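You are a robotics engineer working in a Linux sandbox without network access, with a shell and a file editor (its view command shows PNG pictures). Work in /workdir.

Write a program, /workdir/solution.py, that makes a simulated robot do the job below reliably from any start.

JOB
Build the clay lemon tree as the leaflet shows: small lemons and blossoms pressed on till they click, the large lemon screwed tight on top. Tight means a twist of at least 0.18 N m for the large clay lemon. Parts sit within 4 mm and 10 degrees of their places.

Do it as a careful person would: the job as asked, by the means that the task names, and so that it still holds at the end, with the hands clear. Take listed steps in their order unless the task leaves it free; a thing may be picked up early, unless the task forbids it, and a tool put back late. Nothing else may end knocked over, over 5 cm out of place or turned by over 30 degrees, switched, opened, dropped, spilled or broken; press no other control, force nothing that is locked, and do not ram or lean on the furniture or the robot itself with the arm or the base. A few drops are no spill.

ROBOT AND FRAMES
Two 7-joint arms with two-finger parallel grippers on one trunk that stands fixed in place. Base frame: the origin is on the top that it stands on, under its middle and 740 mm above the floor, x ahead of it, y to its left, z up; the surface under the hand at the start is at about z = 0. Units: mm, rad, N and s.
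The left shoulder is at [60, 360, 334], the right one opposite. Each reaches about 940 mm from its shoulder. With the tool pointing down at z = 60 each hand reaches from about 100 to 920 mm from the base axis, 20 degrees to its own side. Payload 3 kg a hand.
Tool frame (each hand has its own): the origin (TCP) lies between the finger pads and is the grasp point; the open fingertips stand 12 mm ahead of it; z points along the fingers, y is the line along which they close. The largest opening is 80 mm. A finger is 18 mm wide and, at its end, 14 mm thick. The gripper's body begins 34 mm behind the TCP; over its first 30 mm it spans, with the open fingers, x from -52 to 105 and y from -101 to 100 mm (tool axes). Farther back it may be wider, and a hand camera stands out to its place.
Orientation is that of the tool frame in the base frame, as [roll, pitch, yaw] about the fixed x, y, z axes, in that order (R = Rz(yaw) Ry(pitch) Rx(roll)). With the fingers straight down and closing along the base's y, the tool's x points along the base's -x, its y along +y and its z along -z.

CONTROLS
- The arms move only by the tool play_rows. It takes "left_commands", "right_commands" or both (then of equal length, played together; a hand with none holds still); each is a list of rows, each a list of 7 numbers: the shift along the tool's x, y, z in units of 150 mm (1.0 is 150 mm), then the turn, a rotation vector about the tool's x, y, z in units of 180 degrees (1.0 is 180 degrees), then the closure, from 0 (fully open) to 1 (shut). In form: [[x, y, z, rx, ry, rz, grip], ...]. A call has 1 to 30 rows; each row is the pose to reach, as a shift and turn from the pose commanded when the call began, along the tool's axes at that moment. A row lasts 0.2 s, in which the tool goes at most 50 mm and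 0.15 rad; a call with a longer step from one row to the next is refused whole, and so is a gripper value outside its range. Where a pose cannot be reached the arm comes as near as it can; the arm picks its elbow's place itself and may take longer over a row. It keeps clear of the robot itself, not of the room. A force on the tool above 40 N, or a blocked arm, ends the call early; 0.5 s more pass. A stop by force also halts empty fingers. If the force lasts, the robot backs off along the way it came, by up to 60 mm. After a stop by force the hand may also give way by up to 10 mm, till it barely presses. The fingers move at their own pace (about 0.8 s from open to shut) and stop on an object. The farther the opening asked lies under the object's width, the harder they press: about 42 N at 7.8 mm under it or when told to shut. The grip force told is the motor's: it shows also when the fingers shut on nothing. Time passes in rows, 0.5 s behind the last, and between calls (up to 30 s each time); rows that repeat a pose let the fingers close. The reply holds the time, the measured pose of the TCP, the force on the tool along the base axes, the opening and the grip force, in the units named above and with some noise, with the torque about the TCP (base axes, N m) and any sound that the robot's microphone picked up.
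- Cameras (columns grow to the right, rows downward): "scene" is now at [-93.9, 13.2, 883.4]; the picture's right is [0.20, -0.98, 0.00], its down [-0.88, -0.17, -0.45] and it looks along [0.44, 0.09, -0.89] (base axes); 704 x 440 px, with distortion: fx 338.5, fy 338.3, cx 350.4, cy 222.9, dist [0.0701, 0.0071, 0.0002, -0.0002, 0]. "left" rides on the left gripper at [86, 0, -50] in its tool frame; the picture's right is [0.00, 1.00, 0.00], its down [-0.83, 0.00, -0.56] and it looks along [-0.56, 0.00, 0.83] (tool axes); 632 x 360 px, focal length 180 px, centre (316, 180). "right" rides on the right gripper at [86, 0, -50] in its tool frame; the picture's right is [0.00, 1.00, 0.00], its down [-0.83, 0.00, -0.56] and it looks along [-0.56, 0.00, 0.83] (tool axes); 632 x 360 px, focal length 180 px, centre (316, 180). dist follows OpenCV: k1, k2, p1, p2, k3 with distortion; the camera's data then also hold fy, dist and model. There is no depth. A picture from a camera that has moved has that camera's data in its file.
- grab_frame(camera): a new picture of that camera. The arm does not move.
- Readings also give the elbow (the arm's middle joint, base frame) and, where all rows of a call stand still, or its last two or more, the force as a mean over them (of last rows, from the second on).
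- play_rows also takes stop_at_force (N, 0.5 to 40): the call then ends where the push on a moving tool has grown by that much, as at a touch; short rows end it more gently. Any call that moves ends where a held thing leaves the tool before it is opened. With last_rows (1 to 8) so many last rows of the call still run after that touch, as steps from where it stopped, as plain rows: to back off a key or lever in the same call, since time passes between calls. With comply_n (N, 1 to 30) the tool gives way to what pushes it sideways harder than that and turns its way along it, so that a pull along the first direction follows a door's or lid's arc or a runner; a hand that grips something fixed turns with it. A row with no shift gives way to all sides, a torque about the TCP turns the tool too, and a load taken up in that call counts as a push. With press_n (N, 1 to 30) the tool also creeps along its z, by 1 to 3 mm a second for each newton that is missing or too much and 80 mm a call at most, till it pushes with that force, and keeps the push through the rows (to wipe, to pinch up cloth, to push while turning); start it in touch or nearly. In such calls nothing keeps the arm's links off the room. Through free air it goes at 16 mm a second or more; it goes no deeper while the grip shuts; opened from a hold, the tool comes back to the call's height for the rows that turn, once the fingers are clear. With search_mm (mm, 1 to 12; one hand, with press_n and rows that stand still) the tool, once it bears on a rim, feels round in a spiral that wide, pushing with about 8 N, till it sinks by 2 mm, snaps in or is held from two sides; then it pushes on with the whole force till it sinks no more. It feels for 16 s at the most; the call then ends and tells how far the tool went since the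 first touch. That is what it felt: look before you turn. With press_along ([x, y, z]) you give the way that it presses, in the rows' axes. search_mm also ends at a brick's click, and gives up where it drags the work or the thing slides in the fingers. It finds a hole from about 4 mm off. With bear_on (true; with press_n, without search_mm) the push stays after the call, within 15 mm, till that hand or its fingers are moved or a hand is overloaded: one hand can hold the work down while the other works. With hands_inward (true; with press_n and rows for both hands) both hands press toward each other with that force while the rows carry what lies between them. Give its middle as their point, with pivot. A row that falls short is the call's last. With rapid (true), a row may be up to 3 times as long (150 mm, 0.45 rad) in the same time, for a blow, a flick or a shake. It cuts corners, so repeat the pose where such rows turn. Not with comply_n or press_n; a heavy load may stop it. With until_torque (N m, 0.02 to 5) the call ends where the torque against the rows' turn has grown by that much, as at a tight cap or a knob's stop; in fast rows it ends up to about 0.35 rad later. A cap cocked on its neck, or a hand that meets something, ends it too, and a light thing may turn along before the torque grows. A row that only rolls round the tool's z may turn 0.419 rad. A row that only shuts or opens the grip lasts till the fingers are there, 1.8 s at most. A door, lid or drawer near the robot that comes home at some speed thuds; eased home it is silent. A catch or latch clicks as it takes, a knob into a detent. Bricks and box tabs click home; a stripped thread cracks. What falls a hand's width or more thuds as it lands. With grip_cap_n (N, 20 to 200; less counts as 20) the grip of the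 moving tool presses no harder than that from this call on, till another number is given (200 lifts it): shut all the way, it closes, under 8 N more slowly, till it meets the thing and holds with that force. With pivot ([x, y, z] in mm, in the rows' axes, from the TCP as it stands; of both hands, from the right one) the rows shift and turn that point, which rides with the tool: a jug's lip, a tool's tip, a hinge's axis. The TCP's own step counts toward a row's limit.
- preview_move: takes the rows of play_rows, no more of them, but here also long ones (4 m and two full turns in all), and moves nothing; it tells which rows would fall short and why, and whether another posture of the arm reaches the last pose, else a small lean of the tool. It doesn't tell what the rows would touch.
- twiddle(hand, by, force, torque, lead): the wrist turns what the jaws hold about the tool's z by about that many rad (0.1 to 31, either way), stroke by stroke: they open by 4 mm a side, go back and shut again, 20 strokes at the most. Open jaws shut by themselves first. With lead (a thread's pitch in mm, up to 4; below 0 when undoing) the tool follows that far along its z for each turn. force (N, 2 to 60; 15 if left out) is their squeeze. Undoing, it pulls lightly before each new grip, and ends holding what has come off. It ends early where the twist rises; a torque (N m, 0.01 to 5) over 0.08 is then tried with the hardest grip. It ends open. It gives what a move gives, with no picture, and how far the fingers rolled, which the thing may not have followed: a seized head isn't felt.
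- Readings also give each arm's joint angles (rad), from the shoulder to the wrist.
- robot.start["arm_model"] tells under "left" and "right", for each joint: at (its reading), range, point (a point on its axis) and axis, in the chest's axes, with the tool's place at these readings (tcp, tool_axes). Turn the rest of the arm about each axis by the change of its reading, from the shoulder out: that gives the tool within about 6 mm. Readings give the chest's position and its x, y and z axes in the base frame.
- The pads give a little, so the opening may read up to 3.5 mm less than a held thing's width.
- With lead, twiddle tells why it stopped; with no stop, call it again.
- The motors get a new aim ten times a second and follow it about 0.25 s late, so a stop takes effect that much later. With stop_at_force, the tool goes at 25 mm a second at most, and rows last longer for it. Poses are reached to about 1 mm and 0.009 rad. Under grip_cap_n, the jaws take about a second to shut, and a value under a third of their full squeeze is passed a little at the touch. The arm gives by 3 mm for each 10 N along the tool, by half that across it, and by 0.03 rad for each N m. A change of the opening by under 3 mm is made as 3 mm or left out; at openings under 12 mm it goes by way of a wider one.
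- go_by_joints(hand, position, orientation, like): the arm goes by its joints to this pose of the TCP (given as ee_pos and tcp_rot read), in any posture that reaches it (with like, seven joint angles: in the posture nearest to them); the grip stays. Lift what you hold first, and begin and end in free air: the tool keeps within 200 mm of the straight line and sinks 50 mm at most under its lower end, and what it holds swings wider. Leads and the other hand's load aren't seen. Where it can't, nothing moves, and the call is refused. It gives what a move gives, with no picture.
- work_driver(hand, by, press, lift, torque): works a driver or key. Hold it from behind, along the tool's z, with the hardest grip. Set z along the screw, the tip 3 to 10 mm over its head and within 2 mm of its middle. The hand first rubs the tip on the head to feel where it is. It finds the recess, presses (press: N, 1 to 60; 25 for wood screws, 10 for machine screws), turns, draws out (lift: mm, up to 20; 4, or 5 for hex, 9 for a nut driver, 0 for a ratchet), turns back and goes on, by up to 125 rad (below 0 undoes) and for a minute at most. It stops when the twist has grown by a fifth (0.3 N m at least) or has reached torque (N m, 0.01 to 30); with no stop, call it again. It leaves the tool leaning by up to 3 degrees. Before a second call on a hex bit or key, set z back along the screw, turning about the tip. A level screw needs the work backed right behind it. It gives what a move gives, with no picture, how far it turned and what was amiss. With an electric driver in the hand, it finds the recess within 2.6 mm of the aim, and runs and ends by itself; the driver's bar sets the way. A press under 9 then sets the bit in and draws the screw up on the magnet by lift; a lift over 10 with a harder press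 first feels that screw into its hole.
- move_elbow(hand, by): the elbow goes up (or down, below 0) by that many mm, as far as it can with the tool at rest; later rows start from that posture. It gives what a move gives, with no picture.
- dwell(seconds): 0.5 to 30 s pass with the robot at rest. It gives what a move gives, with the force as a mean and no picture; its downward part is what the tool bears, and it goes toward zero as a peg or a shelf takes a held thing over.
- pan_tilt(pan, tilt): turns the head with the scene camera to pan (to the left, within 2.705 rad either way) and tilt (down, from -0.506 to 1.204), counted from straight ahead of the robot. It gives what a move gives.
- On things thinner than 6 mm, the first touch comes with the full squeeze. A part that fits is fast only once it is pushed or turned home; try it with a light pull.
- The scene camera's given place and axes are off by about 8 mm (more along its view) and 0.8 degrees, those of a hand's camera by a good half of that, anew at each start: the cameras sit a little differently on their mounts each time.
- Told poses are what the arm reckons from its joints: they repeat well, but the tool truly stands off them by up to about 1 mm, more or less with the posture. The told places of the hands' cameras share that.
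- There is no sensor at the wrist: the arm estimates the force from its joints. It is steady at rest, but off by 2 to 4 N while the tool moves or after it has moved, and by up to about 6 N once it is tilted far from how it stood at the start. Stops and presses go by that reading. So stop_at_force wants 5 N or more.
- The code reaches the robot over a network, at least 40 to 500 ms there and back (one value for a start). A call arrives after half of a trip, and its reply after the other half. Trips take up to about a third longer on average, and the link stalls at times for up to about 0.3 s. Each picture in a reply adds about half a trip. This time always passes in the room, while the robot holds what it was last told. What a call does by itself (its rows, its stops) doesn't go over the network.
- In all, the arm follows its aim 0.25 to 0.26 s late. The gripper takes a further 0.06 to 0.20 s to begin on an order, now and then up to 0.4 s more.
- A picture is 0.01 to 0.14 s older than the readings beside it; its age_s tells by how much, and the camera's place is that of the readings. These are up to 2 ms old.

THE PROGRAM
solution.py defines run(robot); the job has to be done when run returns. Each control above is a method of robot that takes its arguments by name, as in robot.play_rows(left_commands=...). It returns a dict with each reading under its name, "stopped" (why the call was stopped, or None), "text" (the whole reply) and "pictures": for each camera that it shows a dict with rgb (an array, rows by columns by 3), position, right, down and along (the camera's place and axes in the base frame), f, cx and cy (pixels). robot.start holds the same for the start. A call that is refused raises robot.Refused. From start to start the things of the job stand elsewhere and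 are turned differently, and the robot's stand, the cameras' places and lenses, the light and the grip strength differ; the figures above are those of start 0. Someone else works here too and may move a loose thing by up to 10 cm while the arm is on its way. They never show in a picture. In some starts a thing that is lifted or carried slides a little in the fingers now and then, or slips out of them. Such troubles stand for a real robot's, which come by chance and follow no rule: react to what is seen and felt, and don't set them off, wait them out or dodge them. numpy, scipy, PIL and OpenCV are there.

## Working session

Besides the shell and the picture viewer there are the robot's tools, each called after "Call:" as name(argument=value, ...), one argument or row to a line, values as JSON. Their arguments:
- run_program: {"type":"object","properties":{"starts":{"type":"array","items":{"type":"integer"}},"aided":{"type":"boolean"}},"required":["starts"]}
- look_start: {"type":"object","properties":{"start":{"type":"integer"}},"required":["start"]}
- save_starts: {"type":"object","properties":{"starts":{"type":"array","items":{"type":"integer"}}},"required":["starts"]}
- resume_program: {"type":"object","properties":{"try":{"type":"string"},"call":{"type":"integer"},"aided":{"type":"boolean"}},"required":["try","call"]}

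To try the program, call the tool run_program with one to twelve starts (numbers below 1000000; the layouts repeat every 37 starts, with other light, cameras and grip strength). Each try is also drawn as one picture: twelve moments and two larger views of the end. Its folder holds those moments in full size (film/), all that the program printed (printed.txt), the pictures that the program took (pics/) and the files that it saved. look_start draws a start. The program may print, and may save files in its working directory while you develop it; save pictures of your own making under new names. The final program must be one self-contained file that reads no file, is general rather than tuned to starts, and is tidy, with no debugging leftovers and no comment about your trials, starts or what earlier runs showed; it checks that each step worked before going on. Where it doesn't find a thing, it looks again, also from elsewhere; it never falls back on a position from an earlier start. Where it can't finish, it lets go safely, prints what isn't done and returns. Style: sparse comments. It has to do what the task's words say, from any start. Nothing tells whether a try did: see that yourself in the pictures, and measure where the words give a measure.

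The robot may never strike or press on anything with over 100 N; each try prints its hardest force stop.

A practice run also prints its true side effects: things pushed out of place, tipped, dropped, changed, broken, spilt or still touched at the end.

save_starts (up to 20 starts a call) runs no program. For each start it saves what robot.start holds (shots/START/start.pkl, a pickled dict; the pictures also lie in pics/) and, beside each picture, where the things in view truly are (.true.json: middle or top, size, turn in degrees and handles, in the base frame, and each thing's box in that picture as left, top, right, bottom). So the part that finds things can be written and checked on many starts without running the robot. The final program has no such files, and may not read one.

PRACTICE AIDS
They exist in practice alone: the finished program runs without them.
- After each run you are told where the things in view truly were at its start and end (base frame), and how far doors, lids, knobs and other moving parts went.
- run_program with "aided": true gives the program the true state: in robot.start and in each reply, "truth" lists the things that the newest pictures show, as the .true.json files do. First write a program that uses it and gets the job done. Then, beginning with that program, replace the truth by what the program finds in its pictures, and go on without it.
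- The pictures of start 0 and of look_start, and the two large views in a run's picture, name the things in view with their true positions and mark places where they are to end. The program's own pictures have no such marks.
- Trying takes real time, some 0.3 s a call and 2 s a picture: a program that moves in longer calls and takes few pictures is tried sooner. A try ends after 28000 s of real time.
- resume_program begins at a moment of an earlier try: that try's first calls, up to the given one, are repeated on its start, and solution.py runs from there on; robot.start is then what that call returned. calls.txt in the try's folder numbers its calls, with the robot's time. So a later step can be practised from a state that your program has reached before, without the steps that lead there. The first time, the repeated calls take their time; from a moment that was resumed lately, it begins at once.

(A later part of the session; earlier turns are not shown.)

```bash
cd /workdir && cat src/h_plan.py
```

```text
# ---------------------------------------------------------------- choosing grasps

@dataclass(eq=False)
class Goal:
    """Where a part is let go; it comes in along the way and may be spun about its axis by any of the spins."""
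    pose: Pose
    way: np.ndarray
    spins: np.ndarray
    cost: float = 0.0
    peg: int = None


@dataclass
class Option:
    """A tool pose, the way in from its approach pose, and the posture for that approach."""
    cost: float
    tool: Pose = None
    way: np.ndarray = None
    gap: float = 0.0
    part: Part = None
    goal: Goal = None
    width: float = 0.0
    leeway: float = 0.0
    arm: Arm = None
    q: np.ndarray = None

    @property
    def above(self):
        return self.tool.moved(-self.way)


NOTHING = Option(np.inf)
SPINS = np.arange(24) * np.pi / 12
FINE_SPINS = np.arange(48) * np.pi / 24
LEANS = deg([0, 15, -15, 30, -30, 45, -45, 60, -60, 75, -75, 90, -90])
ALL_LEANS = deg(np.arange(-165, 181, 15))
SOCKET = 15.0
LEAN_TOLL = {LEMON: 2.0, BLOSSOM: 4.0, BIG_BRANCH: 3.0, SMALL_BRANCH: 3.0, BIG_LEMON: 1.5, LONG_TRUNK: 1.0, SHORT_TRUNK: 1.0}
# How far the fingers stay short of the middle, and how much wider they open than the part, each with its cost.
DEPTHS = ((0, 0.0), (3, 0.7), (6, 1.5), (8.5, 4.0))
MARGINS = ((16, 0.0), (9, 1.0), (5, 4.0))


def way_gaps(arm, options, way, obstacles, load=NO_BALLS):
    """Least clearance of the hand on its way to each of the options; the load counts only at the way's beginning."""
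    p, R = np.array([c.tool.p for c in options]), np.array([c.tool.R for c in options])
    least = np.full(len(options), 1e3)
    for share in (0, 1, 0.2, 0.4, 0.7):
        live = least > 1
        if live.any():
            room = arm.hand_gaps((p - way * share)[live], R[live], options[0].gap, obstacles, load if share == 1 else NO_BALLS)
            least[live] = np.minimum(least[live], room)
    return least


def best_option(arm, candidates, obstacles, load=NO_BALLS, limit=np.inf):
    """The cheapest of the candidates that leaves the hand and the arm clear all the way in."""
    candidates = [replace(c, cost=c.cost + arm.distrust(c.tool)) for c in candidates if c.cost < limit]
    for gap in sorted({c.gap for c in candidates}):
        group = [c for c in candidates if c.gap == gap]
        least = way_gaps(arm, group, np.array([c.way for c in group]), obstacles, load)
        for c, room in zip(group, least):
            c.cost = c.cost + 0.06 * max(8 - room, 0) ** 2 if room > 1 else np.inf
    queue = sorted(candidates, key=lambda c: c.cost)
    best = NOTHING
    while queue and queue[0].cost + 0.7 < min(best.cost, limit):
        batch, queue = [c for c in queue[:16] if c.cost < limit], queue[16:]
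        for c, q, cost in zip(batch, *arm.postures([[c.above, c.tool] for c in batch], obstacles)):
            if c.cost + cost < min(best.cost, limit):
                best = replace(c, cost=c.cost + cost, arm=arm, q=q)
    return best


def easiest(arms, candidates, obstacles, limit=np.inf):
    return min((best_option(arm, candidates, obstacles, limit=limit) for arm in arms), key=lambda option: option.cost)


def grasps(part, lean, spin=0.0, skew=0.0):
    """Ways to take the part with the tool leaning that much from its axis.

    The spin is counted from the twigs or petals. With a skew, the hand is turned about the vertical afterwards.
    """
    shape, height, width = part.shape, part.shape.waist, part.shape.width
    poses, spins = [level_frame(part.pose)], FINE_SPINS if part.lies else SPINS
    if shape.pegs:
        poses, spins, height = [part.pose], QUARTERS, 8 + 12 * np.cos(lean) + 9 * abs(np.sin(lean))
    elif skew:
        height = shape.height / 2
    elif shape is BLOSSOM and np.cos(lean) < -0.3:
        height, width = 1.0, SOCKET
    elif shape is BLOSSOM and not part.lies:
        poses, spins = [part.pose], np.arange(10) * np.pi / 5
    elif shape in TRUNKS:
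        poses.append(poses[0] @ Pose(Z * shape.height, DOWN))
    found = []
    for pose, about in itertools.product(poses, spins + spin):
        middle, R = pose @ (Z * height), turn(Z * skew) @ pose.R @ tool_axes(about, lean)
        if R[2, 2] > -0.4 or abs(R[2, 1]) > 0.55:
            continue
        if skew:
            extent = (pose @ shape.points - middle) @ R[:, 1]
            middle, width = middle + R[:, 1] * (extent.min() + extent.max()) / 2, float(np.round(np.ptp(extent)))
        way = -50 * unit(Z - R[:, 1] * R[2, 1])
        for (back, shallow), (margin, narrow) in itertools.product(DEPTHS[:1] if shape.pegs else DEPTHS, MARGINS):
            cost, tool = 6 * abs(R[2, 1]) + shallow + narrow, Pose(middle - R[:, 2] * back, R)
            found.append(Option(cost, tool, way, width + margin, replace(part, pose=pose), width=width, leeway=0.3 * width if skew else 4.0))
    return found


def mounting_turns(part):
    """Cost, lean, spin and skew of the grasps in which the part can be put on the tree."""
    spins = [(0.0, 0)]
    if part.shape.pegs:
        spins = [(0.0, spin) for spin in range(0, 90, 15)]
    elif part.shape is BLOSSOM and not part.lies:
        spins += [(1.5, 9), (1.5, -9), (2.5, 18)]
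    return [(LEAN_TOLL[part.shape] * abs(lean) + 0.2 * (lean < 0) + cost, lean, deg(spin), 0.0) for lean in LEANS for cost, spin in spins]


def shifting_turns(part):
    """The same for all grasps that lift the part; those between the usual ones are tried last."""
    turns = [(cost, spin, 0) for cost, lean, spin, _ in mounting_turns(part) if not lean]
    if not part.lies:
        turns += [(6.0, deg(spin), 0) for spin in (5, -5)]
    elif part.shape in (LEMON, BIG_LEMON):
        turns += [(6.0 if skew % 30 else 3.0, 0.0, skew) for skew in range(-75, 91, 15) if skew]
    else:
        turns += [(3.0, 0.0, 90), (6.0, 0.0, 15), (6.0, 0.0, -15), (8.0, 0.0, 30), (8.0, 0.0, -30)]
    return [(cost + rare, lean + deg(off), spin, deg(skew)) for lean in ALL_LEANS for cost, spin, skew in turns for rare, off in ((0, 0), (5, 7.5))]


def shoves(part, stroke):
    """Poses of the shut fingers beside the part, from which they push it along the stroke."""
    points, ahead = part.pose @ part.shape.points, unit(stroke)
    middle, side = (points.min(0) + points.max(0)) / 2, np.cross(Z, ahead)
    behind = middle * (X + Y) + ahead * ((points - middle) @ ahead).min() + Z * max(points[:, 2].min(), 0)
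    pushed, found = replace(part, pose=part.pose.moved(stroke)), []
    for quarter, askew, lean in itertools.product(QUARTERS, deg([0, 20, -20]), deg([0, 20, -20, 30, -30, 37, -37])):
        R = tool_axes(np.arctan2(ahead[1], ahead[0]) + quarter + askew, lean)
        for back, aside, height in itertools.product((16, 24), (0, 6, -6, 11, -11), (4, 12, 17)):
            p = behind - ahead * back + side * aside + Z * (height + 12 * np.cos(lean) + 9 * abs(np.sin(lean)))
            found.append(Option(3 * abs(askew) + abs(lean) + aside ** 2 / 40 + height ** 2 / 100, Pose(p, R), -50 * Z, part=pushed))
    return found


def plan_shove(arms, part, strokes, obstacles):
    """The easiest of the strokes, each given with a cost, on which neither the part nor the hand meets anything."""
    cover, best = part.balls + (0, 0, 3, 0), NOTHING
    for cost, stroke in sorted(strokes, key=lambda s: s[0]):
        path = cover[:, :3] + np.linspace(0 * stroke, stroke, 12)[:, None]
        room = np.minimum((arms[0].rig.room.distance(path) - cover[:, 3]).min(1), ball_gaps(path, cover[:, 3], obstacles))
        if cost + 2 < best.cost and room.min() > min(room[0], 2) - 3:
            options = shoves(part, stroke)
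            options = [replace(o, cost=o.cost + cost) for o, gap in zip(options, way_gaps(arms[0], options, -stroke, obstacles)) if gap > 1]
            option = easiest(arms, options, np.vstack([obstacles, part.balls]), best.cost)
            best = option if option.cost < best.cost else best
    return best


def placings(held, goals, gap):
    """Tool poses that bring the held part to the goals."""
    found = []
    for goal in goals:
        for spin in goal.spins:
            pose = goal.pose @ Pose(R=turn(Z * spin))
            tool = pose @ held.pose.inv()
            if tool.R[2, 2] < 0.3 and abs(tool.R[2, 1]) < 0.35:
                found.append(Option(goal.cost + 3 * abs(tool.R[2, 1]), tool, goal.way, gap, replace(held, pose=pose), goal))
    return found


def plan_transfer(arms, part, goals, obstacles, turns, limit=np.inf):
    """The best grasp from which the same arm can bring the part to one of the goals with some room to spare."""
    around = np.vstack([obstacles, part.balls - (0, 0, 0, 4)])
    best = NOTHING
    for (cost, lean, spin, skew), arm in itertools.product(sorted(turns), sorted(arms, key=lambda a: norm(a.shoulder - part.centre))):
        spare = min(best.cost, limit) - cost
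        if spare < 2:
            break
        pick = best_option(arm, grasps(part, lean, spin, skew), around, limit=spare - 2)
        if pick is not NOTHING:
            held = replace(part, pose=pick.tool.inv() @ pick.part.pose)
            place = best_option(arm, placings(held, goals, pick.width + 10), obstacles + (0, 0, 0, 1), held.balls, spare - pick.cost - 0.5)
            if place is not NOTHING:
                best = replace(pick, cost=cost + pick.cost + place.cost)
    return best


def plan_view(arms, target, obstacles, earlier=()):
    """A close view of the target with a free line of sight, from a side not used in the earlier views."""
    sights = obstacles[norm(obstacles[:, :3] - target) > 30]
    best = NOTHING
    for arm in sorted(arms, key=lambda a: a.parked):
        candidates = []
        for distance, lean, yaw in itertools.product((150, 200, 270), deg([0, 25, 55, -25]), SPINS[::2]):
            tool = arm.aim(target, distance, yaw, lean)
            eye = tool @ arm.mount.p
            line = np.linspace(target, eye, 16)[None, 2:]
            cost = (distance - 150) / 30 + 4 * (lean - 0.2) ** 2 + 2 * (lean < 0) + arm.parked + 0.4 * np.clip(16 - ball_gaps(line, np.zeros(14), sights)[0], 0, 20)
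            cost += sum(8 * max(0.9 - angle(eye - target, view.pose.p - target), 0) for view in earlier)
            candidates.append(Option(cost, tool, np.zeros(3), arm.gap))
        option = best_option(arm, candidates, obstacles + (0, 0, 0, 15), limit=best.cost)
        best = option if option.cost < best.cost else best
    return best
```

```bash
cd /workdir && cat src/a_geom.py src/b_kin.py src/c_world.py
```

```text
"""Builds the clay lemon tree with two arms, guided by the hand cameras."""
import contextlib
import itertools
import warnings
from dataclasses import dataclass, field, replace

import cv2
import numpy as np
from scipy import ndimage
from scipy.sparse.csgraph import dijkstra
from scipy.spatial.transform import Rotation

X, Y, Z = np.eye(3)
DOWN = np.diag([-1.0, 1.0, -1.0])
deg = np.radians
warnings.filterwarnings('ignore', 'Gimbal lock')


class Trouble(Exception):
    """A step did not work; it may be tried again."""


class NoWay(Trouble):
    """A move could not be planned; nothing was touched."""


# ---------------------------------------------------------------- geometry

def unit(v):
    v = np.asarray(v, float)
    return v / np.maximum(np.linalg.norm(v, axis=-1, keepdims=True), 1e-12)


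def norm(v):
    return np.sqrt(np.einsum('...i,...i', v, v))


def turn(v):
    return Rotation.from_rotvec(v).as_matrix()


def turn_of(R):
    return Rotation.from_matrix(R).as_rotvec()


def angle(a, b):
    return np.arccos(np.clip(unit(a) @ unit(b), -1, 1))


def heading(a):
    return np.array([np.cos(a), np.sin(a), 0.0])


def swing(a, b):
    """The shortest turn that takes direction a to b."""
    n = np.cross(a, b)
    if norm(n) < 1e-9:
        n = np.cross(a, X if abs(a[0]) < 0.9 else Y)
    return turn(unit(n) * angle(a, b))


def tool_axes(yaw, lean=0.0):
    """Fingers down, the camera towards yaw + pi; a positive lean tips the wrist towards yaw."""
    return turn(Z * yaw) @ turn(Y * lean) @ DOWN


class Pose:
    def __init__(self, p=(0, 0, 0), R=None):
        self.p = np.array(p, float)
        self.R = np.eye(3) if R is None else np.array(R, float)

    def __matmul__(self, other):
        if isinstance(other, Pose):
            return Pose(self.p + self.R @ other.p, self.R @ other.R)
        return np.asarray(other, float) @ self.R.T + self.p

    def inv(self):
        return Pose(-self.R.T @ self.p, self.R.T)

    def moved(self, shift):
        return Pose(self.p + shift, self.R)

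    def turned(self, rotvec, about=None):
        about = self.p if about is None else about
        R = turn(rotvec)
        return Pose(about + R @ (self.p - about), R @ self.R)

    @property
    def axis(self):
        return self.R[:, 2]

    @property
    def yaw(self):
        return np.arctan2(self.R[1, 0], self.R[0, 0])


def level_frame(pose):
    """The same axis and origin, spun so that y is level."""
    across = np.cross(Z, pose.axis)
    y = unit(across) if norm(across) > 0.05 else unit(Y - pose.axis * pose.axis[1])
    return Pose(pose.p, np.column_stack([np.cross(y, pose.axis), y, pose.axis]))


class View:
    """A picture with the pose of its camera (x right, y down, z along)."""

    def __init__(self, picture):
        self.rgb = np.ascontiguousarray(picture['rgb'][..., :3])
        self.f, self.centre = picture['f'], np.array([picture['cx'], picture['cy']], float) - 0.5
        if 'dist' in picture:
            K = np.array([[self.f, 0, self.centre[0]], [0, picture.get('fy', self.f), self.centre[1]], [0, 0, 1]])
            square = K.copy()
            square[1, 1] = self.f
            self.rgb = cv2.undistort(self.rgb, K, np.array(picture['dist'], float), None, square)
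        axes = np.column_stack([picture[k] for k in ('right', 'down', 'along')])
        self.told = Pose(picture['position'], Rotation.from_matrix(axes).as_matrix())
        self.smooth = cv2.GaussianBlur(self.rgb.astype(np.float32), (0, 0), 0.5)
        self.usual = cv2.medianBlur(self.rgb, 41)
        self.size = np.array(self.rgb.shape[1::-1])
        self.fingers, self.screens = [], []
        self.adjust(Pose(), np.ones(3))

    def adjust(self, correction, balance):
        self.pose, self.balance, self.maps = self.told @ correction, balance, {}
        self.cover = np.full(self.rgb.shape[:2], np.inf, np.float32)
        for points in self.fingers:
            self.screen(points, 0.0)
        for points in self.screens:
            self.screen(points)

    def screen(self, points, depth=None):
        """Marks what lies behind the convex body with these corners as hidden."""
        depths = self.depth(points)
        if depths.min() > 5:
            mask = np.zeros(self.cover.shape, np.uint8)
            cv2.fillConvexPoly(mask, cv2.convexHull(np.int32(np.round(self.project(points)))), 1)
            np.minimum(self.cover, depths.mean() if depth is None else depth, self.cover, where=mask > 0)

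    def depth(self, points):
        return (np.asarray(points) - self.pose.p) @ self.pose.axis

    def project(self, points):
        c = (np.asarray(points) - self.pose.p) @ self.pose.R
        return c[..., :2] / np.maximum(c[..., 2:], 1e-3) * self.f + self.centre

    def at_height(self, pixels, z):
        xy = (np.asarray(pixels, float) - self.centre) / self.f
        ray = np.concatenate([xy, np.ones_like(xy[..., :1])], -1) @ self.pose.R.T
        return self.pose.p + ray * ((z - self.pose.p[2]) / np.minimum(ray[..., 2:], -1e-3))

    def sees(self, points, pixels=None, margin=5):
        pixels = self.project(points) if pixels is None else pixels
        inside = np.all((pixels >= margin) & (pixels <= self.size - 1 - margin), -1)
        at = np.clip(pixels + 0.5, 0, self.size - 1).astype(int)
        return inside & (self.depth(points) < self.cover[at[..., 1], at[..., 0]])

# ---------------------------------------------------------------- kinematics

class Chain:
    """Forward and inverse kinematics of one arm, for many postures at once."""

    def __init__(self, model, chest):
        self.at = np.array(model['at'])
        self.low, self.high = np.array(model['range']).T
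        self.points = chest @ np.array(model['point'])
        self.axes = unit(np.array(model['axis']) @ chest.R.T)
        self.tool = chest @ Pose(model['tcp'], Rotation.from_matrix(np.array(model['tool_axes']).T).as_matrix())
        self.skew = np.array([np.cross(np.eye(3), a) for a in self.axes])

    def forward(self, q):
        """Tool places and axes, and the joints' points and axes."""
        change = np.atleast_2d(q) - self.at
        R, p = np.tile(np.eye(3), (len(change), 1, 1)), np.zeros((len(change), 3))
        points, axes = [], []
        for i, K in enumerate(self.skew):
            points.append(R @ self.points[i] + p)
            axes.append(R @ self.axes[i])
            a = change[:, i, None, None]
            R = R @ (np.eye(3) + np.sin(a) * K + (1 - np.cos(a)) * (K @ K))
            p = points[-1] - R @ self.points[i]
        return R @ self.tool.p + p, R @ self.tool.R, np.stack(points, 1), np.stack(axes, 1)

    def inverse(self, p, R, seed, steps=40):
        """Postures near the seeds that keep off the joint limits, and which of them reach their pose."""
        q = np.array(seed, float)
        low, high = self.low + 0.06, self.high - 0.06
        for step in range(steps + 1):
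            at, axes_now, points, axes = self.forward(q)
            error = np.hstack([(p - at) / 300, turn_of(R @ axes_now.transpose(0, 2, 1))])
            if step == steps:
                break
            J = np.concatenate([np.cross(axes, at[:, None] - points) / 300, axes], 2)
            inverse = J @ np.linalg.inv(J.transpose(0, 2, 1) @ J + 1e-3 * np.eye(6))
            relief = 0.4 * (np.maximum(low + 0.3 - q, 0) - np.maximum(q - high + 0.3, 0)) * (step < steps - 6)
            change = relief + np.einsum('nij,nj->ni', inverse, error - np.einsum('nij,ni->nj', J, relief))
            change *= np.minimum(1, 0.4 / np.maximum(np.abs(change).max(1, keepdims=True), 1e-9))
            q = np.clip(q + change, low, high)
        return q, norm(error) < 3e-3

    def slack(self, q):
        return np.minimum(q - self.low, self.high - q).min(-1)


# ---------------------------------------------------------------- room and clearances

BOARD_TOP, POT_HALF, POT_TOP, ROD_TOP = 9.0, 55.0, 60.0, 200.0
LEAFLET_WIDTH = 436.0
CORNERS = np.array(list(itertools.product((-1, 1), repeat=3)))
NO_BALLS = np.zeros((0, 4))


def balls(points, radius):
    points = np.reshape(points, (-1, 3))
    return np.column_stack([points, np.broadcast_to(radius, len(points))])


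def chain_of_balls(a, b, radius, spacing=None):
    count = int(np.ceil(norm(np.subtract(b, a)) / (spacing or radius))) + 1
    return balls(np.linspace(a, b, count), radius)


def place_balls(pose, local):
    return balls(pose @ local[:, :3], local[:, 3])


def ball_corners(ball):
    return ball[:3] + ball[3] * unit([c for c in itertools.product((-1, 0, 1), repeat=3) if any(c)])


def box_distance(points, half):
    d = [np.abs(points[..., k]) - np.asarray(half)[..., k] for k in range(3)]
    return np.sqrt(sum(np.maximum(c, 0) ** 2 for c in d)) + np.minimum(np.maximum(np.maximum(d[0], d[1]), d[2]), 0)


def hand_boxes(gap):
    """Middles, half sizes and roundings of boxes that cover a hand, in its tool frame."""
    boxes = [(-20, 20, -101, 101, -52, -34, 2), (-26, 26, -101, 101, -77, -48, 2), (-32, 32, -101, 101, -104, -72, 6),
             (-53, -26, -17, 17, -85, -47, 0), (75, 113, -15, 15, -87, -47, 12), (28, 58, -6, 6, -104, -78, 5),
             (52, 84, -6, 6, -92, -64, 5), (-11, 11, -gap / 2, gap / 2, -36, -28, 1), (-30, 30, -92, 92, -148, -100, 15), (-50, 50, -50, 50, -305, -92, 40)]
    for inner, outer, back, front, wide in ((0, 14.5, -9, 12, 9), (4, 21, -18, -7, 10), (8, 28, -36, -16, 11)):
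        boxes += [(-wide, wide, gap / 2 + inner, gap / 2 + outer, back, front, 1),
                  (-wide, wide, -gap / 2 - outer, -gap / 2 - inner, back, front, 1)]
    boxes = np.array(boxes, float)
    low, high, rounding = boxes[:, 0:6:2], boxes[:, 1:6:2], boxes[:, 6]
    return (low + high) / 2, (high - low) / 2 - rounding[:, None], rounding


def box_gaps(p, R, gap, obstacles):
    """Least distance between the hand at each pose and the balls."""
    middles, halves, rounding = map(np.float32, hand_boxes(gap))
    least = np.full(len(p), 1e3)
    local = np.float32((obstacles[None, :, :3] - p[:, None]) @ R)
    near = box_distance(local - (30, 0, -140), (90, 105, 165)) - obstacles[:, 3] < 30
    poses, which = np.nonzero(near)
    d = box_distance(local[poses, which][:, None] - middles, halves) - rounding
    np.minimum.at(least, poses, d.min(1) - obstacles[which, 3])
    return least


class Room:
    """What stands still: the tiled top with its near left corner, the walls, the leaflet, the boards and the pot."""

    def __init__(self):
        self.corner = np.array([-150.0, 650.0, 0.0])
        self.leaflet = (-600.0, 600.0)
        self.boards = []
        self.pot = None

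    def floor(self, points):
        """Height of the table or of a board under these points."""
        z = np.zeros(np.shape(points)[:-1])
        for board in self.boards:
            z[np.all(np.abs(board.pose.inv() @ points)[..., :2] < board.shape.half[:2], -1)] = BOARD_TOP
        return z

    def wall_distance(self, points):
        x, y, z = np.moveaxis(points - self.corner, -1, 0)
        window = np.hypot(np.maximum(757 - x, 0), np.maximum(195 - z, 0))
        leaflet = np.maximum.reduce([(588 - x) * 0.86 + z * 0.51, z - 270, self.leaflet[0] - points[..., 1], points[..., 1] - self.leaflet[1]]) - 3
        counter = np.maximum(-40 - y, z - 150)
        shelf = np.maximum.reduce([-80 - y, 500 - x, 330 - z])
        door = np.hypot(np.maximum(x + 90, 0), np.maximum(y + 1100, 0))
        return np.minimum.reduce([778 - x, y + 1182, window, leaflet, counter, shelf, door])

    def distance(self, points):
        d = np.minimum(self.wall_distance(points), points[..., 2])
        for board in self.boards:
            d = np.minimum(d, box_distance(board.pose.inv() @ points, board.shape.half))
        if self.pot:
            d = np.minimum(d, box_distance(self.pot.pose.inv() @ points, (POT_HALF, POT_HALF, POT_TOP)))
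        return d

    def edges(self):
        """Balls along the rod, the pegs and the edges that could reach between the corners of the hand."""
        leaflet = [chain_of_balls(self.corner * X + (590, y, 0), self.corner * X + (750, y, 262), 12) for y in self.leaflet]
        return np.vstack(leaflet + [part.balls for part in self.boards + [self.pot] if part])

    def hand_gaps(self, p, R, gap, obstacles, load=NO_BALLS):
        """Least distance of the hand, and of its load, from the room and the obstacles at each pose."""
        middles, halves, rounding = hand_boxes(gap)
        corners = balls(middles[:, None] + CORNERS * halves[:, None], np.repeat(rounding, 8))
        corners = np.vstack([corners, load])
        points = corners[:, :3] @ R.transpose(0, 2, 1) + p[:, None]
        least = np.minimum((self.distance(points) - corners[:, 3]).min(1), box_gaps(p, R, gap, obstacles))
        if len(load):
            least = np.minimum(least, ball_gaps(points[:, -len(load):], load[:, 3], obstacles))
        return least


def ball_gaps(points, radii, obstacles):
    """Least distance between each set of balls and the obstacles."""
    low, high = points.min((0, 1)) - radii.max() - 40, points.max((0, 1)) + radii.max() + 40
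    obstacles = obstacles[np.all((obstacles[:, :3] + obstacles[:, 3:] > low) & (obstacles[:, :3] - obstacles[:, 3:] < high), 1)]
    if not len(obstacles):
        return np.full(len(points), 1e3)
    squares = (points ** 2).sum(-1)[..., None] + (obstacles[:, :3] ** 2).sum(-1) - 2 * points @ obstacles[:, :3].T
    return (np.sqrt(np.maximum(squares, 0)) - radii[:, None] - obstacles[:, 3]).min((1, 2))


LINK_RADII = np.array([58] * 4 + [64] * 3 + [58] * 3 + [60, 58] + [42, 38] + [56, 54])
FOREARM = 12


def link_points(points, axes, side):
    """Middles of balls that cover the shoulder, the upper arm, the elbow, the forearm and the wrist."""
    shoulder, bend, elbow, wrist = points[:, 1], points[:, 2], points[:, 3], points[:, 5]
    upper = [shoulder + axes[:, 1] * k for k in (-72, -30, 30, 72)] + [shoulder + (bend - shoulder) * k for k in (0.35, 0.6, 0.85)]
    root = wrist - axes[:, 4] * np.einsum('ni,ni->n', wrist - elbow, axes[:, 4])[:, None]
    fore = [root + (wrist - root) * k - axes[:, 5] * side * out for k, out in ((0.2, 0), (0.42, 8), (0.62, 50), (0.8, 82), (1, 0), (1, 76))]
    return np.stack(upper + [elbow + axes[:, 3] * k for k in (-54, 0, 54)] + fore, 1)
```

```bash
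cd /workdir && cat src/d_arm.py src/e_calib.py
```

```text
# ---------------------------------------------------------------- an arm

OPEN = 80.0
REST = np.array([0, -0.7, 0, 1.85, 0, 1.95, -0.4])


def shortest_path(lengths, free, tries):
    """The shortest path from node 0 to node 1; its edges are checked only when they are needed."""
    checked = set()
    for _ in range(tries):
        before, path = dijkstra(lengths, indices=0, return_predecessors=True)[1], [1]
        while path[0] > 0:
            path.insert(0, before[path[0]])
        if path[0] < 0:
            break
        for a, b in zip(path, path[1:]):
            if (a, b) not in checked and not free(a, b):
                lengths[a, b] = lengths[b, a] = 0
                break
            checked.add((a, b))
        else:
            return path


class Arm:
    def __init__(self, rig, name):
        self.rig, self.name = rig, name
        start = rig.robot.start
        self.chain = Chain(start['arm_model'][name], Pose(start['chest position'], np.array(start['chest axes']).T))
        self.shoulder = self.chain.points[0]
        self.side = np.sign(self.shoulder[1])
        self.closure = 1 - min(self.gap / OPEN, 1) if self.gap < 78 else 0.0
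        self.correction, self.balance = Pose(), np.ones(3)
        self.mount = self.pose.inv() @ View(start['pictures'][name]).told
        self.held, self.width, self.heard = None, 0.0, ''
        self.failed, self.refused = [], []
        self.column = self.column_balls()
        self.resting = self.body(REST)

    def reading(self, key):
        return self.rig.state[f'{self.name}_{key}']

    @property
    def pose(self):
        return Pose(self.reading('ee_pos'), Rotation.from_euler('xyz', self.reading('tcp_rot')).as_matrix())

    @property
    def q(self):
        return np.array(self.reading('joint angles'))

    @property
    def gap(self):
        return self.reading('finger_gap')

    @property
    def other(self):
        return self.rig.arms[self.rig.arms[0] is self]

    @property
    def load(self):
        return self.held.balls if self.held else NO_BALLS

    @property
    def parked(self):
        return np.abs(self.q - REST).max() < 0.2

    def distrust(self, tool):
        """The cost of a tool pose for being like one that has failed."""
        likeness = [max(norm(tool.p - t.p) / 15, norm(turn_of(tool.R @ t.R.T)) / 0.35) for t in self.failed if norm(tool.p - t.p) < 15]
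        return sum(np.inf if k < 0.3 else 4.0 for k in likeness if k < 1)

    def look(self):
        self.still()
        view = View(self.rig.robot.grab_frame(camera=self.name)['pictures'][self.name])
        view.fingers = hand_screens(self.pose, self.gap)
        view.screens = [ball_corners(ball) for arm in self.rig.arms for ball in arm.links()]
        if self.rig.room.pot:
            view.screens.append(self.rig.room.pot.pose @ POT_BODY)
        view.adjust(self.correction, self.balance)
        return view

    def aim(self, target, distance, yaw, lean):
        """The tool pose from which the camera sees the target in the middle of its picture."""
        R = tool_axes(yaw, lean)
        return Pose(target - R @ (self.mount.p + self.mount.axis * distance), R)

    # clearances

    def column_balls(self):
        """Balls that cover what the hand must keep off on the robot's own stand."""
        foot = self.shoulder * (X + Y)
        base = [chain_of_balls(foot + (x, 0, 10), foot + (x, 0, 110), radius, 20) for x, radius in ((0, 98), (-35, 96), (-70, 96))]
        return np.vstack([chain_of_balls(foot + Z * 130, self.shoulder, 60, 25), *base,
                          chain_of_balls((15, 0, 20), (15, 0, 70), 55, 25), chain_of_balls((-10, 0, 90), (-60, 0, 800), 42, 35),
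                          balls((-90, 0, 880), 110), *(chain_of_balls((x, 0, 40), (x - 50, 0, 760), 42, 120) for x in (-130, -250))])

    def links(self, q=None):
        points, axes = self.chain.forward(self.q if q is None else q)[2:]
        stand = chain_of_balls(self.shoulder * (X + Y) + Z * 20, self.shoulder, 62, 45)
        return np.vstack([balls(link_points(points, axes, self.side)[0], LINK_RADII), stand])

    def body(self, q):
        p, R = self.chain.forward(q)[:2]
        hand = [(0, y, -75, 48) for y in (-70, 0, 70)] + [(0, y, -10, 30) for y in (-35, 35)] + [(92, 0, -67, 25)]
        hand += [(0, 0, z, 55) for z in (-130, -190, -250)]
        return np.vstack([self.links(q), place_balls(Pose(p[0], R[0]), np.array(hand))])

    def link_gaps(self, q, obstacles):
        """Least distance of the arm's links from the room, the obstacles and the robot itself."""
        p, R, points, axes = self.chain.forward(q)
        links = link_points(points, axes, self.side)
        least = np.minimum((self.rig.room.distance(links) - LINK_RADII).min(1), ball_gaps(links, LINK_RADII, obstacles))
        least = np.minimum(least, ball_gaps(links, LINK_RADII, np.vstack([self.other.resting, self.other.column])) - 10)
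        for posture in self.refused:
            least[np.abs(q - posture)[:, :6].max(1) < min(0.2, np.abs(self.q - posture)[:6].max() - 0.02)] = -np.inf
        return np.minimum(least, ball_gaps(links[:, FOREARM:], LINK_RADII[FOREARM:], self.column) - 5)

    def hand_gaps(self, p, R, gap, obstacles, load=NO_BALLS):
        other_stand = chain_of_balls(self.other.shoulder * (X + Y) + Z * 200, self.other.shoulder, 86, 25)
        robot = np.vstack([self.column, self.other.column, self.other.resting + (0, 0, 0, 6), other_stand + (0, 0, 0, 2)]) - (0, 0, 0, 2)
        return self.rig.room.hand_gaps(p, R, gap, np.vstack([obstacles, robot]), load)

    def gaps(self, q, obstacles):
        p, R = self.chain.forward(q)[:2]
        return np.minimum(self.hand_gaps(p, R, self.gap, obstacles, self.load), self.link_gaps(q, obstacles))

    def postures(self, ways, obstacles):
        """For each way, a list of tool poses, the best posture at its first pose and that posture's cost."""
        p, R = np.array([[t.p for t in way] for way in ways]), np.array([[t.R for t in way] for way in ways])
        bearing = -self.side * np.arctan2(*(p[:, 0] - self.shoulder).T[1::-1])
        swivels = [(s, r) for s in (-1.5, -0.7, 0, 0.7, 1.5) for r in (-2.7, -0.8, 1.1)]
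        seeds = np.array([[self.q] + [(b + s, -0.3, -s * 0.8, 2.3, 0, 1.1, r) for s, r in swivels] for b in bearing])
        q = np.clip(seeds.reshape(-1, 7), self.chain.low + 0.1, self.chain.high - 0.1)
        cost, first = np.zeros(len(q)), None
        for k in range(p.shape[1]):
            before = q
            q, reached = self.chain.inverse(np.repeat(p[:, k], seeds.shape[1], 0), np.repeat(R[:, k], seeds.shape[1], 0),
                                            q, 12 if k else 40)
            first = first if k else q
            cost[~reached | (k > 0) & (np.abs(q - before).max(1) > 1.0)] = np.inf
            live = np.isfinite(cost)
            if not live.any():
                break
            room = self.link_gaps(q[live], obstacles)
            strain = 12 * np.maximum(0.4 - self.chain.slack(q[live]), 0) + 0.06 * np.maximum(50 - room, 0)
            strain += 6 * np.maximum(0.3 - np.abs(q[live, 5] - np.pi), 0) + 4 * np.maximum(0.9 - q[live, 3], 0) + 15 * np.maximum(q[live, 3] - 2.72, 0)
            cost[live] = np.where(room < 12, np.inf, np.maximum(cost[live], strain))
        cost += 0.15 * norm((first - self.q) * (1, 1, 1, 1, 1, 1, 0.5)) + 0.3 * np.abs(first[:, 2]) + 0.2 * np.abs(first[:, 4])
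        cost, first = cost.reshape(len(ways), -1), first.reshape(len(ways), -1, 7)
        best = cost.argmin(1)
        return first[np.arange(len(ways)), best], cost.min(1)

    # moves

    def rows(self, target, step=45.0):
        now = self.pose
        shift, spin = now.R.T @ (target.p - now.p), turn_of(now.R.T @ target.R)
        count = int(max(1, np.ceil(norm(shift) / step), np.ceil(norm(spin) / 0.14)))
        return [[*(shift * k / count / 150).tolist(), *(spin * k / count / np.pi).tolist(), self.closure] for k in range(1, count + 1)]

    def call(self, control, **arguments):
        reply = self.rig.call(control, **arguments)
        self.heard += reply['text']
        return reply

    def play(self, rows, **options):
        return self.call('play_rows', **{self.name + '_commands': rows}, **options)

    def still(self, count=1, **options):
        return self.play([[0, 0, 0, 0, 0, 0, self.closure]] * count, **options)

    def line(self, target, step=45.0, within=2.5, **options):
        """Goes straight to the target; tells why it was stopped, if it was."""
        for _ in range(4):
            stopped = self.play(self.rows(target, step)[:30], **options)['stopped']
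            if stopped or norm(self.pose.p - target.p) < within:
                return stopped
        if norm(self.pose.p - target.p) > 2.5:
            raise Trouble(f'the {self.name} arm fell short')

    def push(self, direction, force, rows, **options):
        return self.still(rows, press_n=force, press_along=(self.pose.R.T @ direction).tolist(), **options)

    def can_follow(self, target):
        rows = self.rows(target, max(10.0, norm(target.p - self.pose.p) / 29))
        return 'fall short' not in self.rig.robot.preview_move(**{self.name + '_commands': rows[:30]})['text']

    def set_gap(self, gap, **options):
        self.closure = float(np.clip(1 - gap / OPEN, 0, 1))
        return self.still(**options)

    def route(self, goal, obstacles):
        """Postures from here to the goal, joined by free straight lines of the joints."""
        ends = np.array([self.q, goal])
        end_gaps = self.gaps(ends, obstacles)

        def clear(q):
            near_ends = (end_gaps + 1.8 * room * np.abs(q[:, None] - ends).max(2)).min(1) - 3
            return self.gaps(q, obstacles) > np.minimum(room, near_ends)

        def free(a, b):
            q = np.linspace(graph[a], graph[b], int(np.abs(graph[b] - graph[a]).max() * 440 / room) + 3)
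            return clear(q[2::5]).all() and clear(q).all()

        seeds = np.repeat([ends[0], ends.mean(0), goal], 4, 0)
        p, R = self.chain.forward(seeds)[:2]
        lifts = np.tile([35, 80, 140, 220], 3)[:, None]
        inward = unit(((330, self.side * 150, 0) - p) * (X + Y)) * (lifts - 35) * 0.3
        nodes = np.vstack([self.chain.inverse(p + Z * lifts + inward, R, seeds, 12)[0], REST])
        for room, spread, count in ((22, 0, 0), (22, 0.4, 60), (22, 0.8, 200), (14, 0.2, 150), (9, 0.4, 200)):
            random = nodes[self.rig.random.integers(13, size=count)] + self.rig.random.normal(0, spread, (count, 7))
            nodes = np.vstack([nodes, np.clip(random, self.chain.low + 0.2, self.chain.high - 0.2)])
            graph = np.vstack([ends, nodes[clear(nodes)]])
            path = shortest_path(norm(graph[:, None] - graph) ** (1 + 0.5 * (room < 20)) + 0.4, free, 40 + count)
            if path:
                return list(graph[path[1:]])
        raise NoWay(f'no free way for the {self.name} arm')

    def swing_to(self, q, target=None, splits=2):
        """Goes straight by the joints; a posture that the robot refuses is noted."""
        p, R = self.chain.forward(q)[:2]
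        target = target or Pose(p[0], R[0])
        try:
            reply = self.rig.call('go_by_joints', hand=self.name, position=target.p.tolist(), like=q.tolist(),
                                  orientation=Rotation.from_matrix(target.R).as_euler('xyz').tolist())
        except NoWay:
            if splits:
                return self.swing_to((self.q + q) / 2, None, splits - 1) and self.swing_to(q, target, splits - 1)
            if np.abs(q - REST).max() > 0.4:
                self.refused.append(q)
            return False
        if reply['stopped']:
            raise Trouble(f'move stopped: {reply["stopped"]}')
        return True

    def go_round(self, q, target=None):
        way = self.route(q, self.rig.obstacles())
        return all(self.swing_to(via) for via in way[:-1]) and self.swing_to(q, target)

    def travel(self, target, q=None, then=None):
        """Parks the other arm and goes to the target by a free way, in a posture from which it can go on."""
        self.other.park()
        for attempt in range(3):
            if q is None or attempt:
                (q,), (cost,) = self.postures([[target, then or target]], self.rig.obstacles())
                if not np.isfinite(cost):
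                    break
            if self.go_round(q, target):
                return
        raise NoWay(f'the {self.name} arm cannot reach {target.p.round()}')

    def park(self):
        if not self.parked and not any(self.go_round(REST) for _ in range(4)):
            raise NoWay(f'the {self.name} arm cannot be parked')

    def approach(self, option):
        """Goes to the option's approach pose, if it can go on from there; a failed option is not chosen again."""
        self.failed.append(option.tool)
        with contextlib.suppress(NoWay):
            self.travel(option.above, option.q, option.tool)
            if not option.way.any() or self.can_follow(option.tool):
                self.failed.pop()
                return True
        return False

# ---------------------------------------------------------------- hand cameras

def hand_screens(tool, gap):
    """Corners of the parts of a hand that stand in its own camera's picture."""
    middles, halves, rounding = hand_boxes(gap)
    fingers = [middles[i] + CORNERS * (halves[i] + rounding[i] + 0.4) for i in range(-6, 0)]
    return [tool @ corners for corners in fingers + [brick((0, -101, -40), (20, 101, -33))]]


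def features(view):
    grey = cv2.cvtColor(view.rgb, cv2.COLOR_RGB2GRAY)
    grey = cv2.normalize(cv2.GaussianBlur(grey, (0, 0), 0.5), None, 0, 255, cv2.NORM_MINMAX)
    sift = cv2.SIFT_create(1500, contrastThreshold=0.015, enable_precise_upscale=True)
    points, looks = sift.detectAndCompute(grey, cv2.erode(np.uint8(view.cover > 0), np.ones((21, 21), np.uint8)))
    if looks is None or len(points) < 2:
        return np.zeros((0, 2)), None
    return np.array([k.pt for k in points]), np.sqrt(looks / looks.sum(1, keepdims=True))


def calibrate(views):
    """How the camera truly sits on its mount, from the same spots seen in several pictures."""
    found = [features(v) for v in views]
    first, second, rays = [], [], []
    for i, j in itertools.combinations([k for k, f in enumerate(found) if f[1] is not None], 2):
        for best, rival in cv2.BFMatcher().knnMatch(found[i][1], found[j][1], k=2):
            if best.distance < 0.8 * rival.distance:
                first.append(i)
                second.append(j)
                rays.append([(*(found[k][0][n] - views[k].centre) / views[k].f, 1) for k, n in ((i, best.queryIdx), (j, best.trainIdx))])
    if len(rays) < 60:
        raise Trouble('too few spots to calibrate the camera')
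    first, second, rays = np.array(first), np.array(second), np.array(rays)
    spread = np.concatenate([[0.01] * 3, [5.0] * 3, np.tile([0.0008] * 3 + [0.35] * 3, len(views))])

    def misses(x):
        shifts = (x * spread).reshape(-1, 6)
        mount, *own = [Pose(s[3:], turn(s[:3])) for s in shifts]
        poses = [v.told @ mount @ o for v, o in zip(views, own)]
        p, R = np.array([c.p for c in poses]), np.array([c.R for c in poses])
        a, b = np.einsum('nij,nj->ni', R[first], rays[:, 0]), np.einsum('nij,nj->ni', R[second], rays[:, 1])
        base = p[second] - p[first]
        slope_a = np.einsum('nij,ni->nj', R[first], np.cross(b, base))[:, :2]
        slope_b = np.einsum('nij,ni->nj', R[second], np.cross(base, a))[:, :2]
        return (a * np.cross(b, base)).sum(1) / np.hypot(norm(slope_a), norm(slope_b)) * views[0].f

    x = np.zeros(len(spread))
    for gate in (10, 6, 3, 1.5, 1, 0.8, 0.8):
        miss = misses(x)
        weight = (np.abs(miss) < 2 * gate) / np.sqrt(1 + (3 * miss / gate) ** 2) / max(gate / 2, 0.6)
        J = np.column_stack([(misses(x + d) - miss) / 0.01 for d in np.eye(len(x)) * 0.01]) * weight[:, None]
        x -= np.linalg.solve(J.T @ J + np.eye(len(x)), J.T @ (miss * weight) + x)
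    agreeing = np.abs(misses(x)) < 0.8
    doubt = np.sqrt(np.diag(np.linalg.inv(J.T @ J + np.eye(len(x))))) * spread
    if agreeing.sum() < 50:
        raise Trouble('the pictures do not agree on the camera')
    shift = (x * spread)[:6]
    return Pose(shift[3:], turn(shift[:3])), doubt[3:6].max()
```

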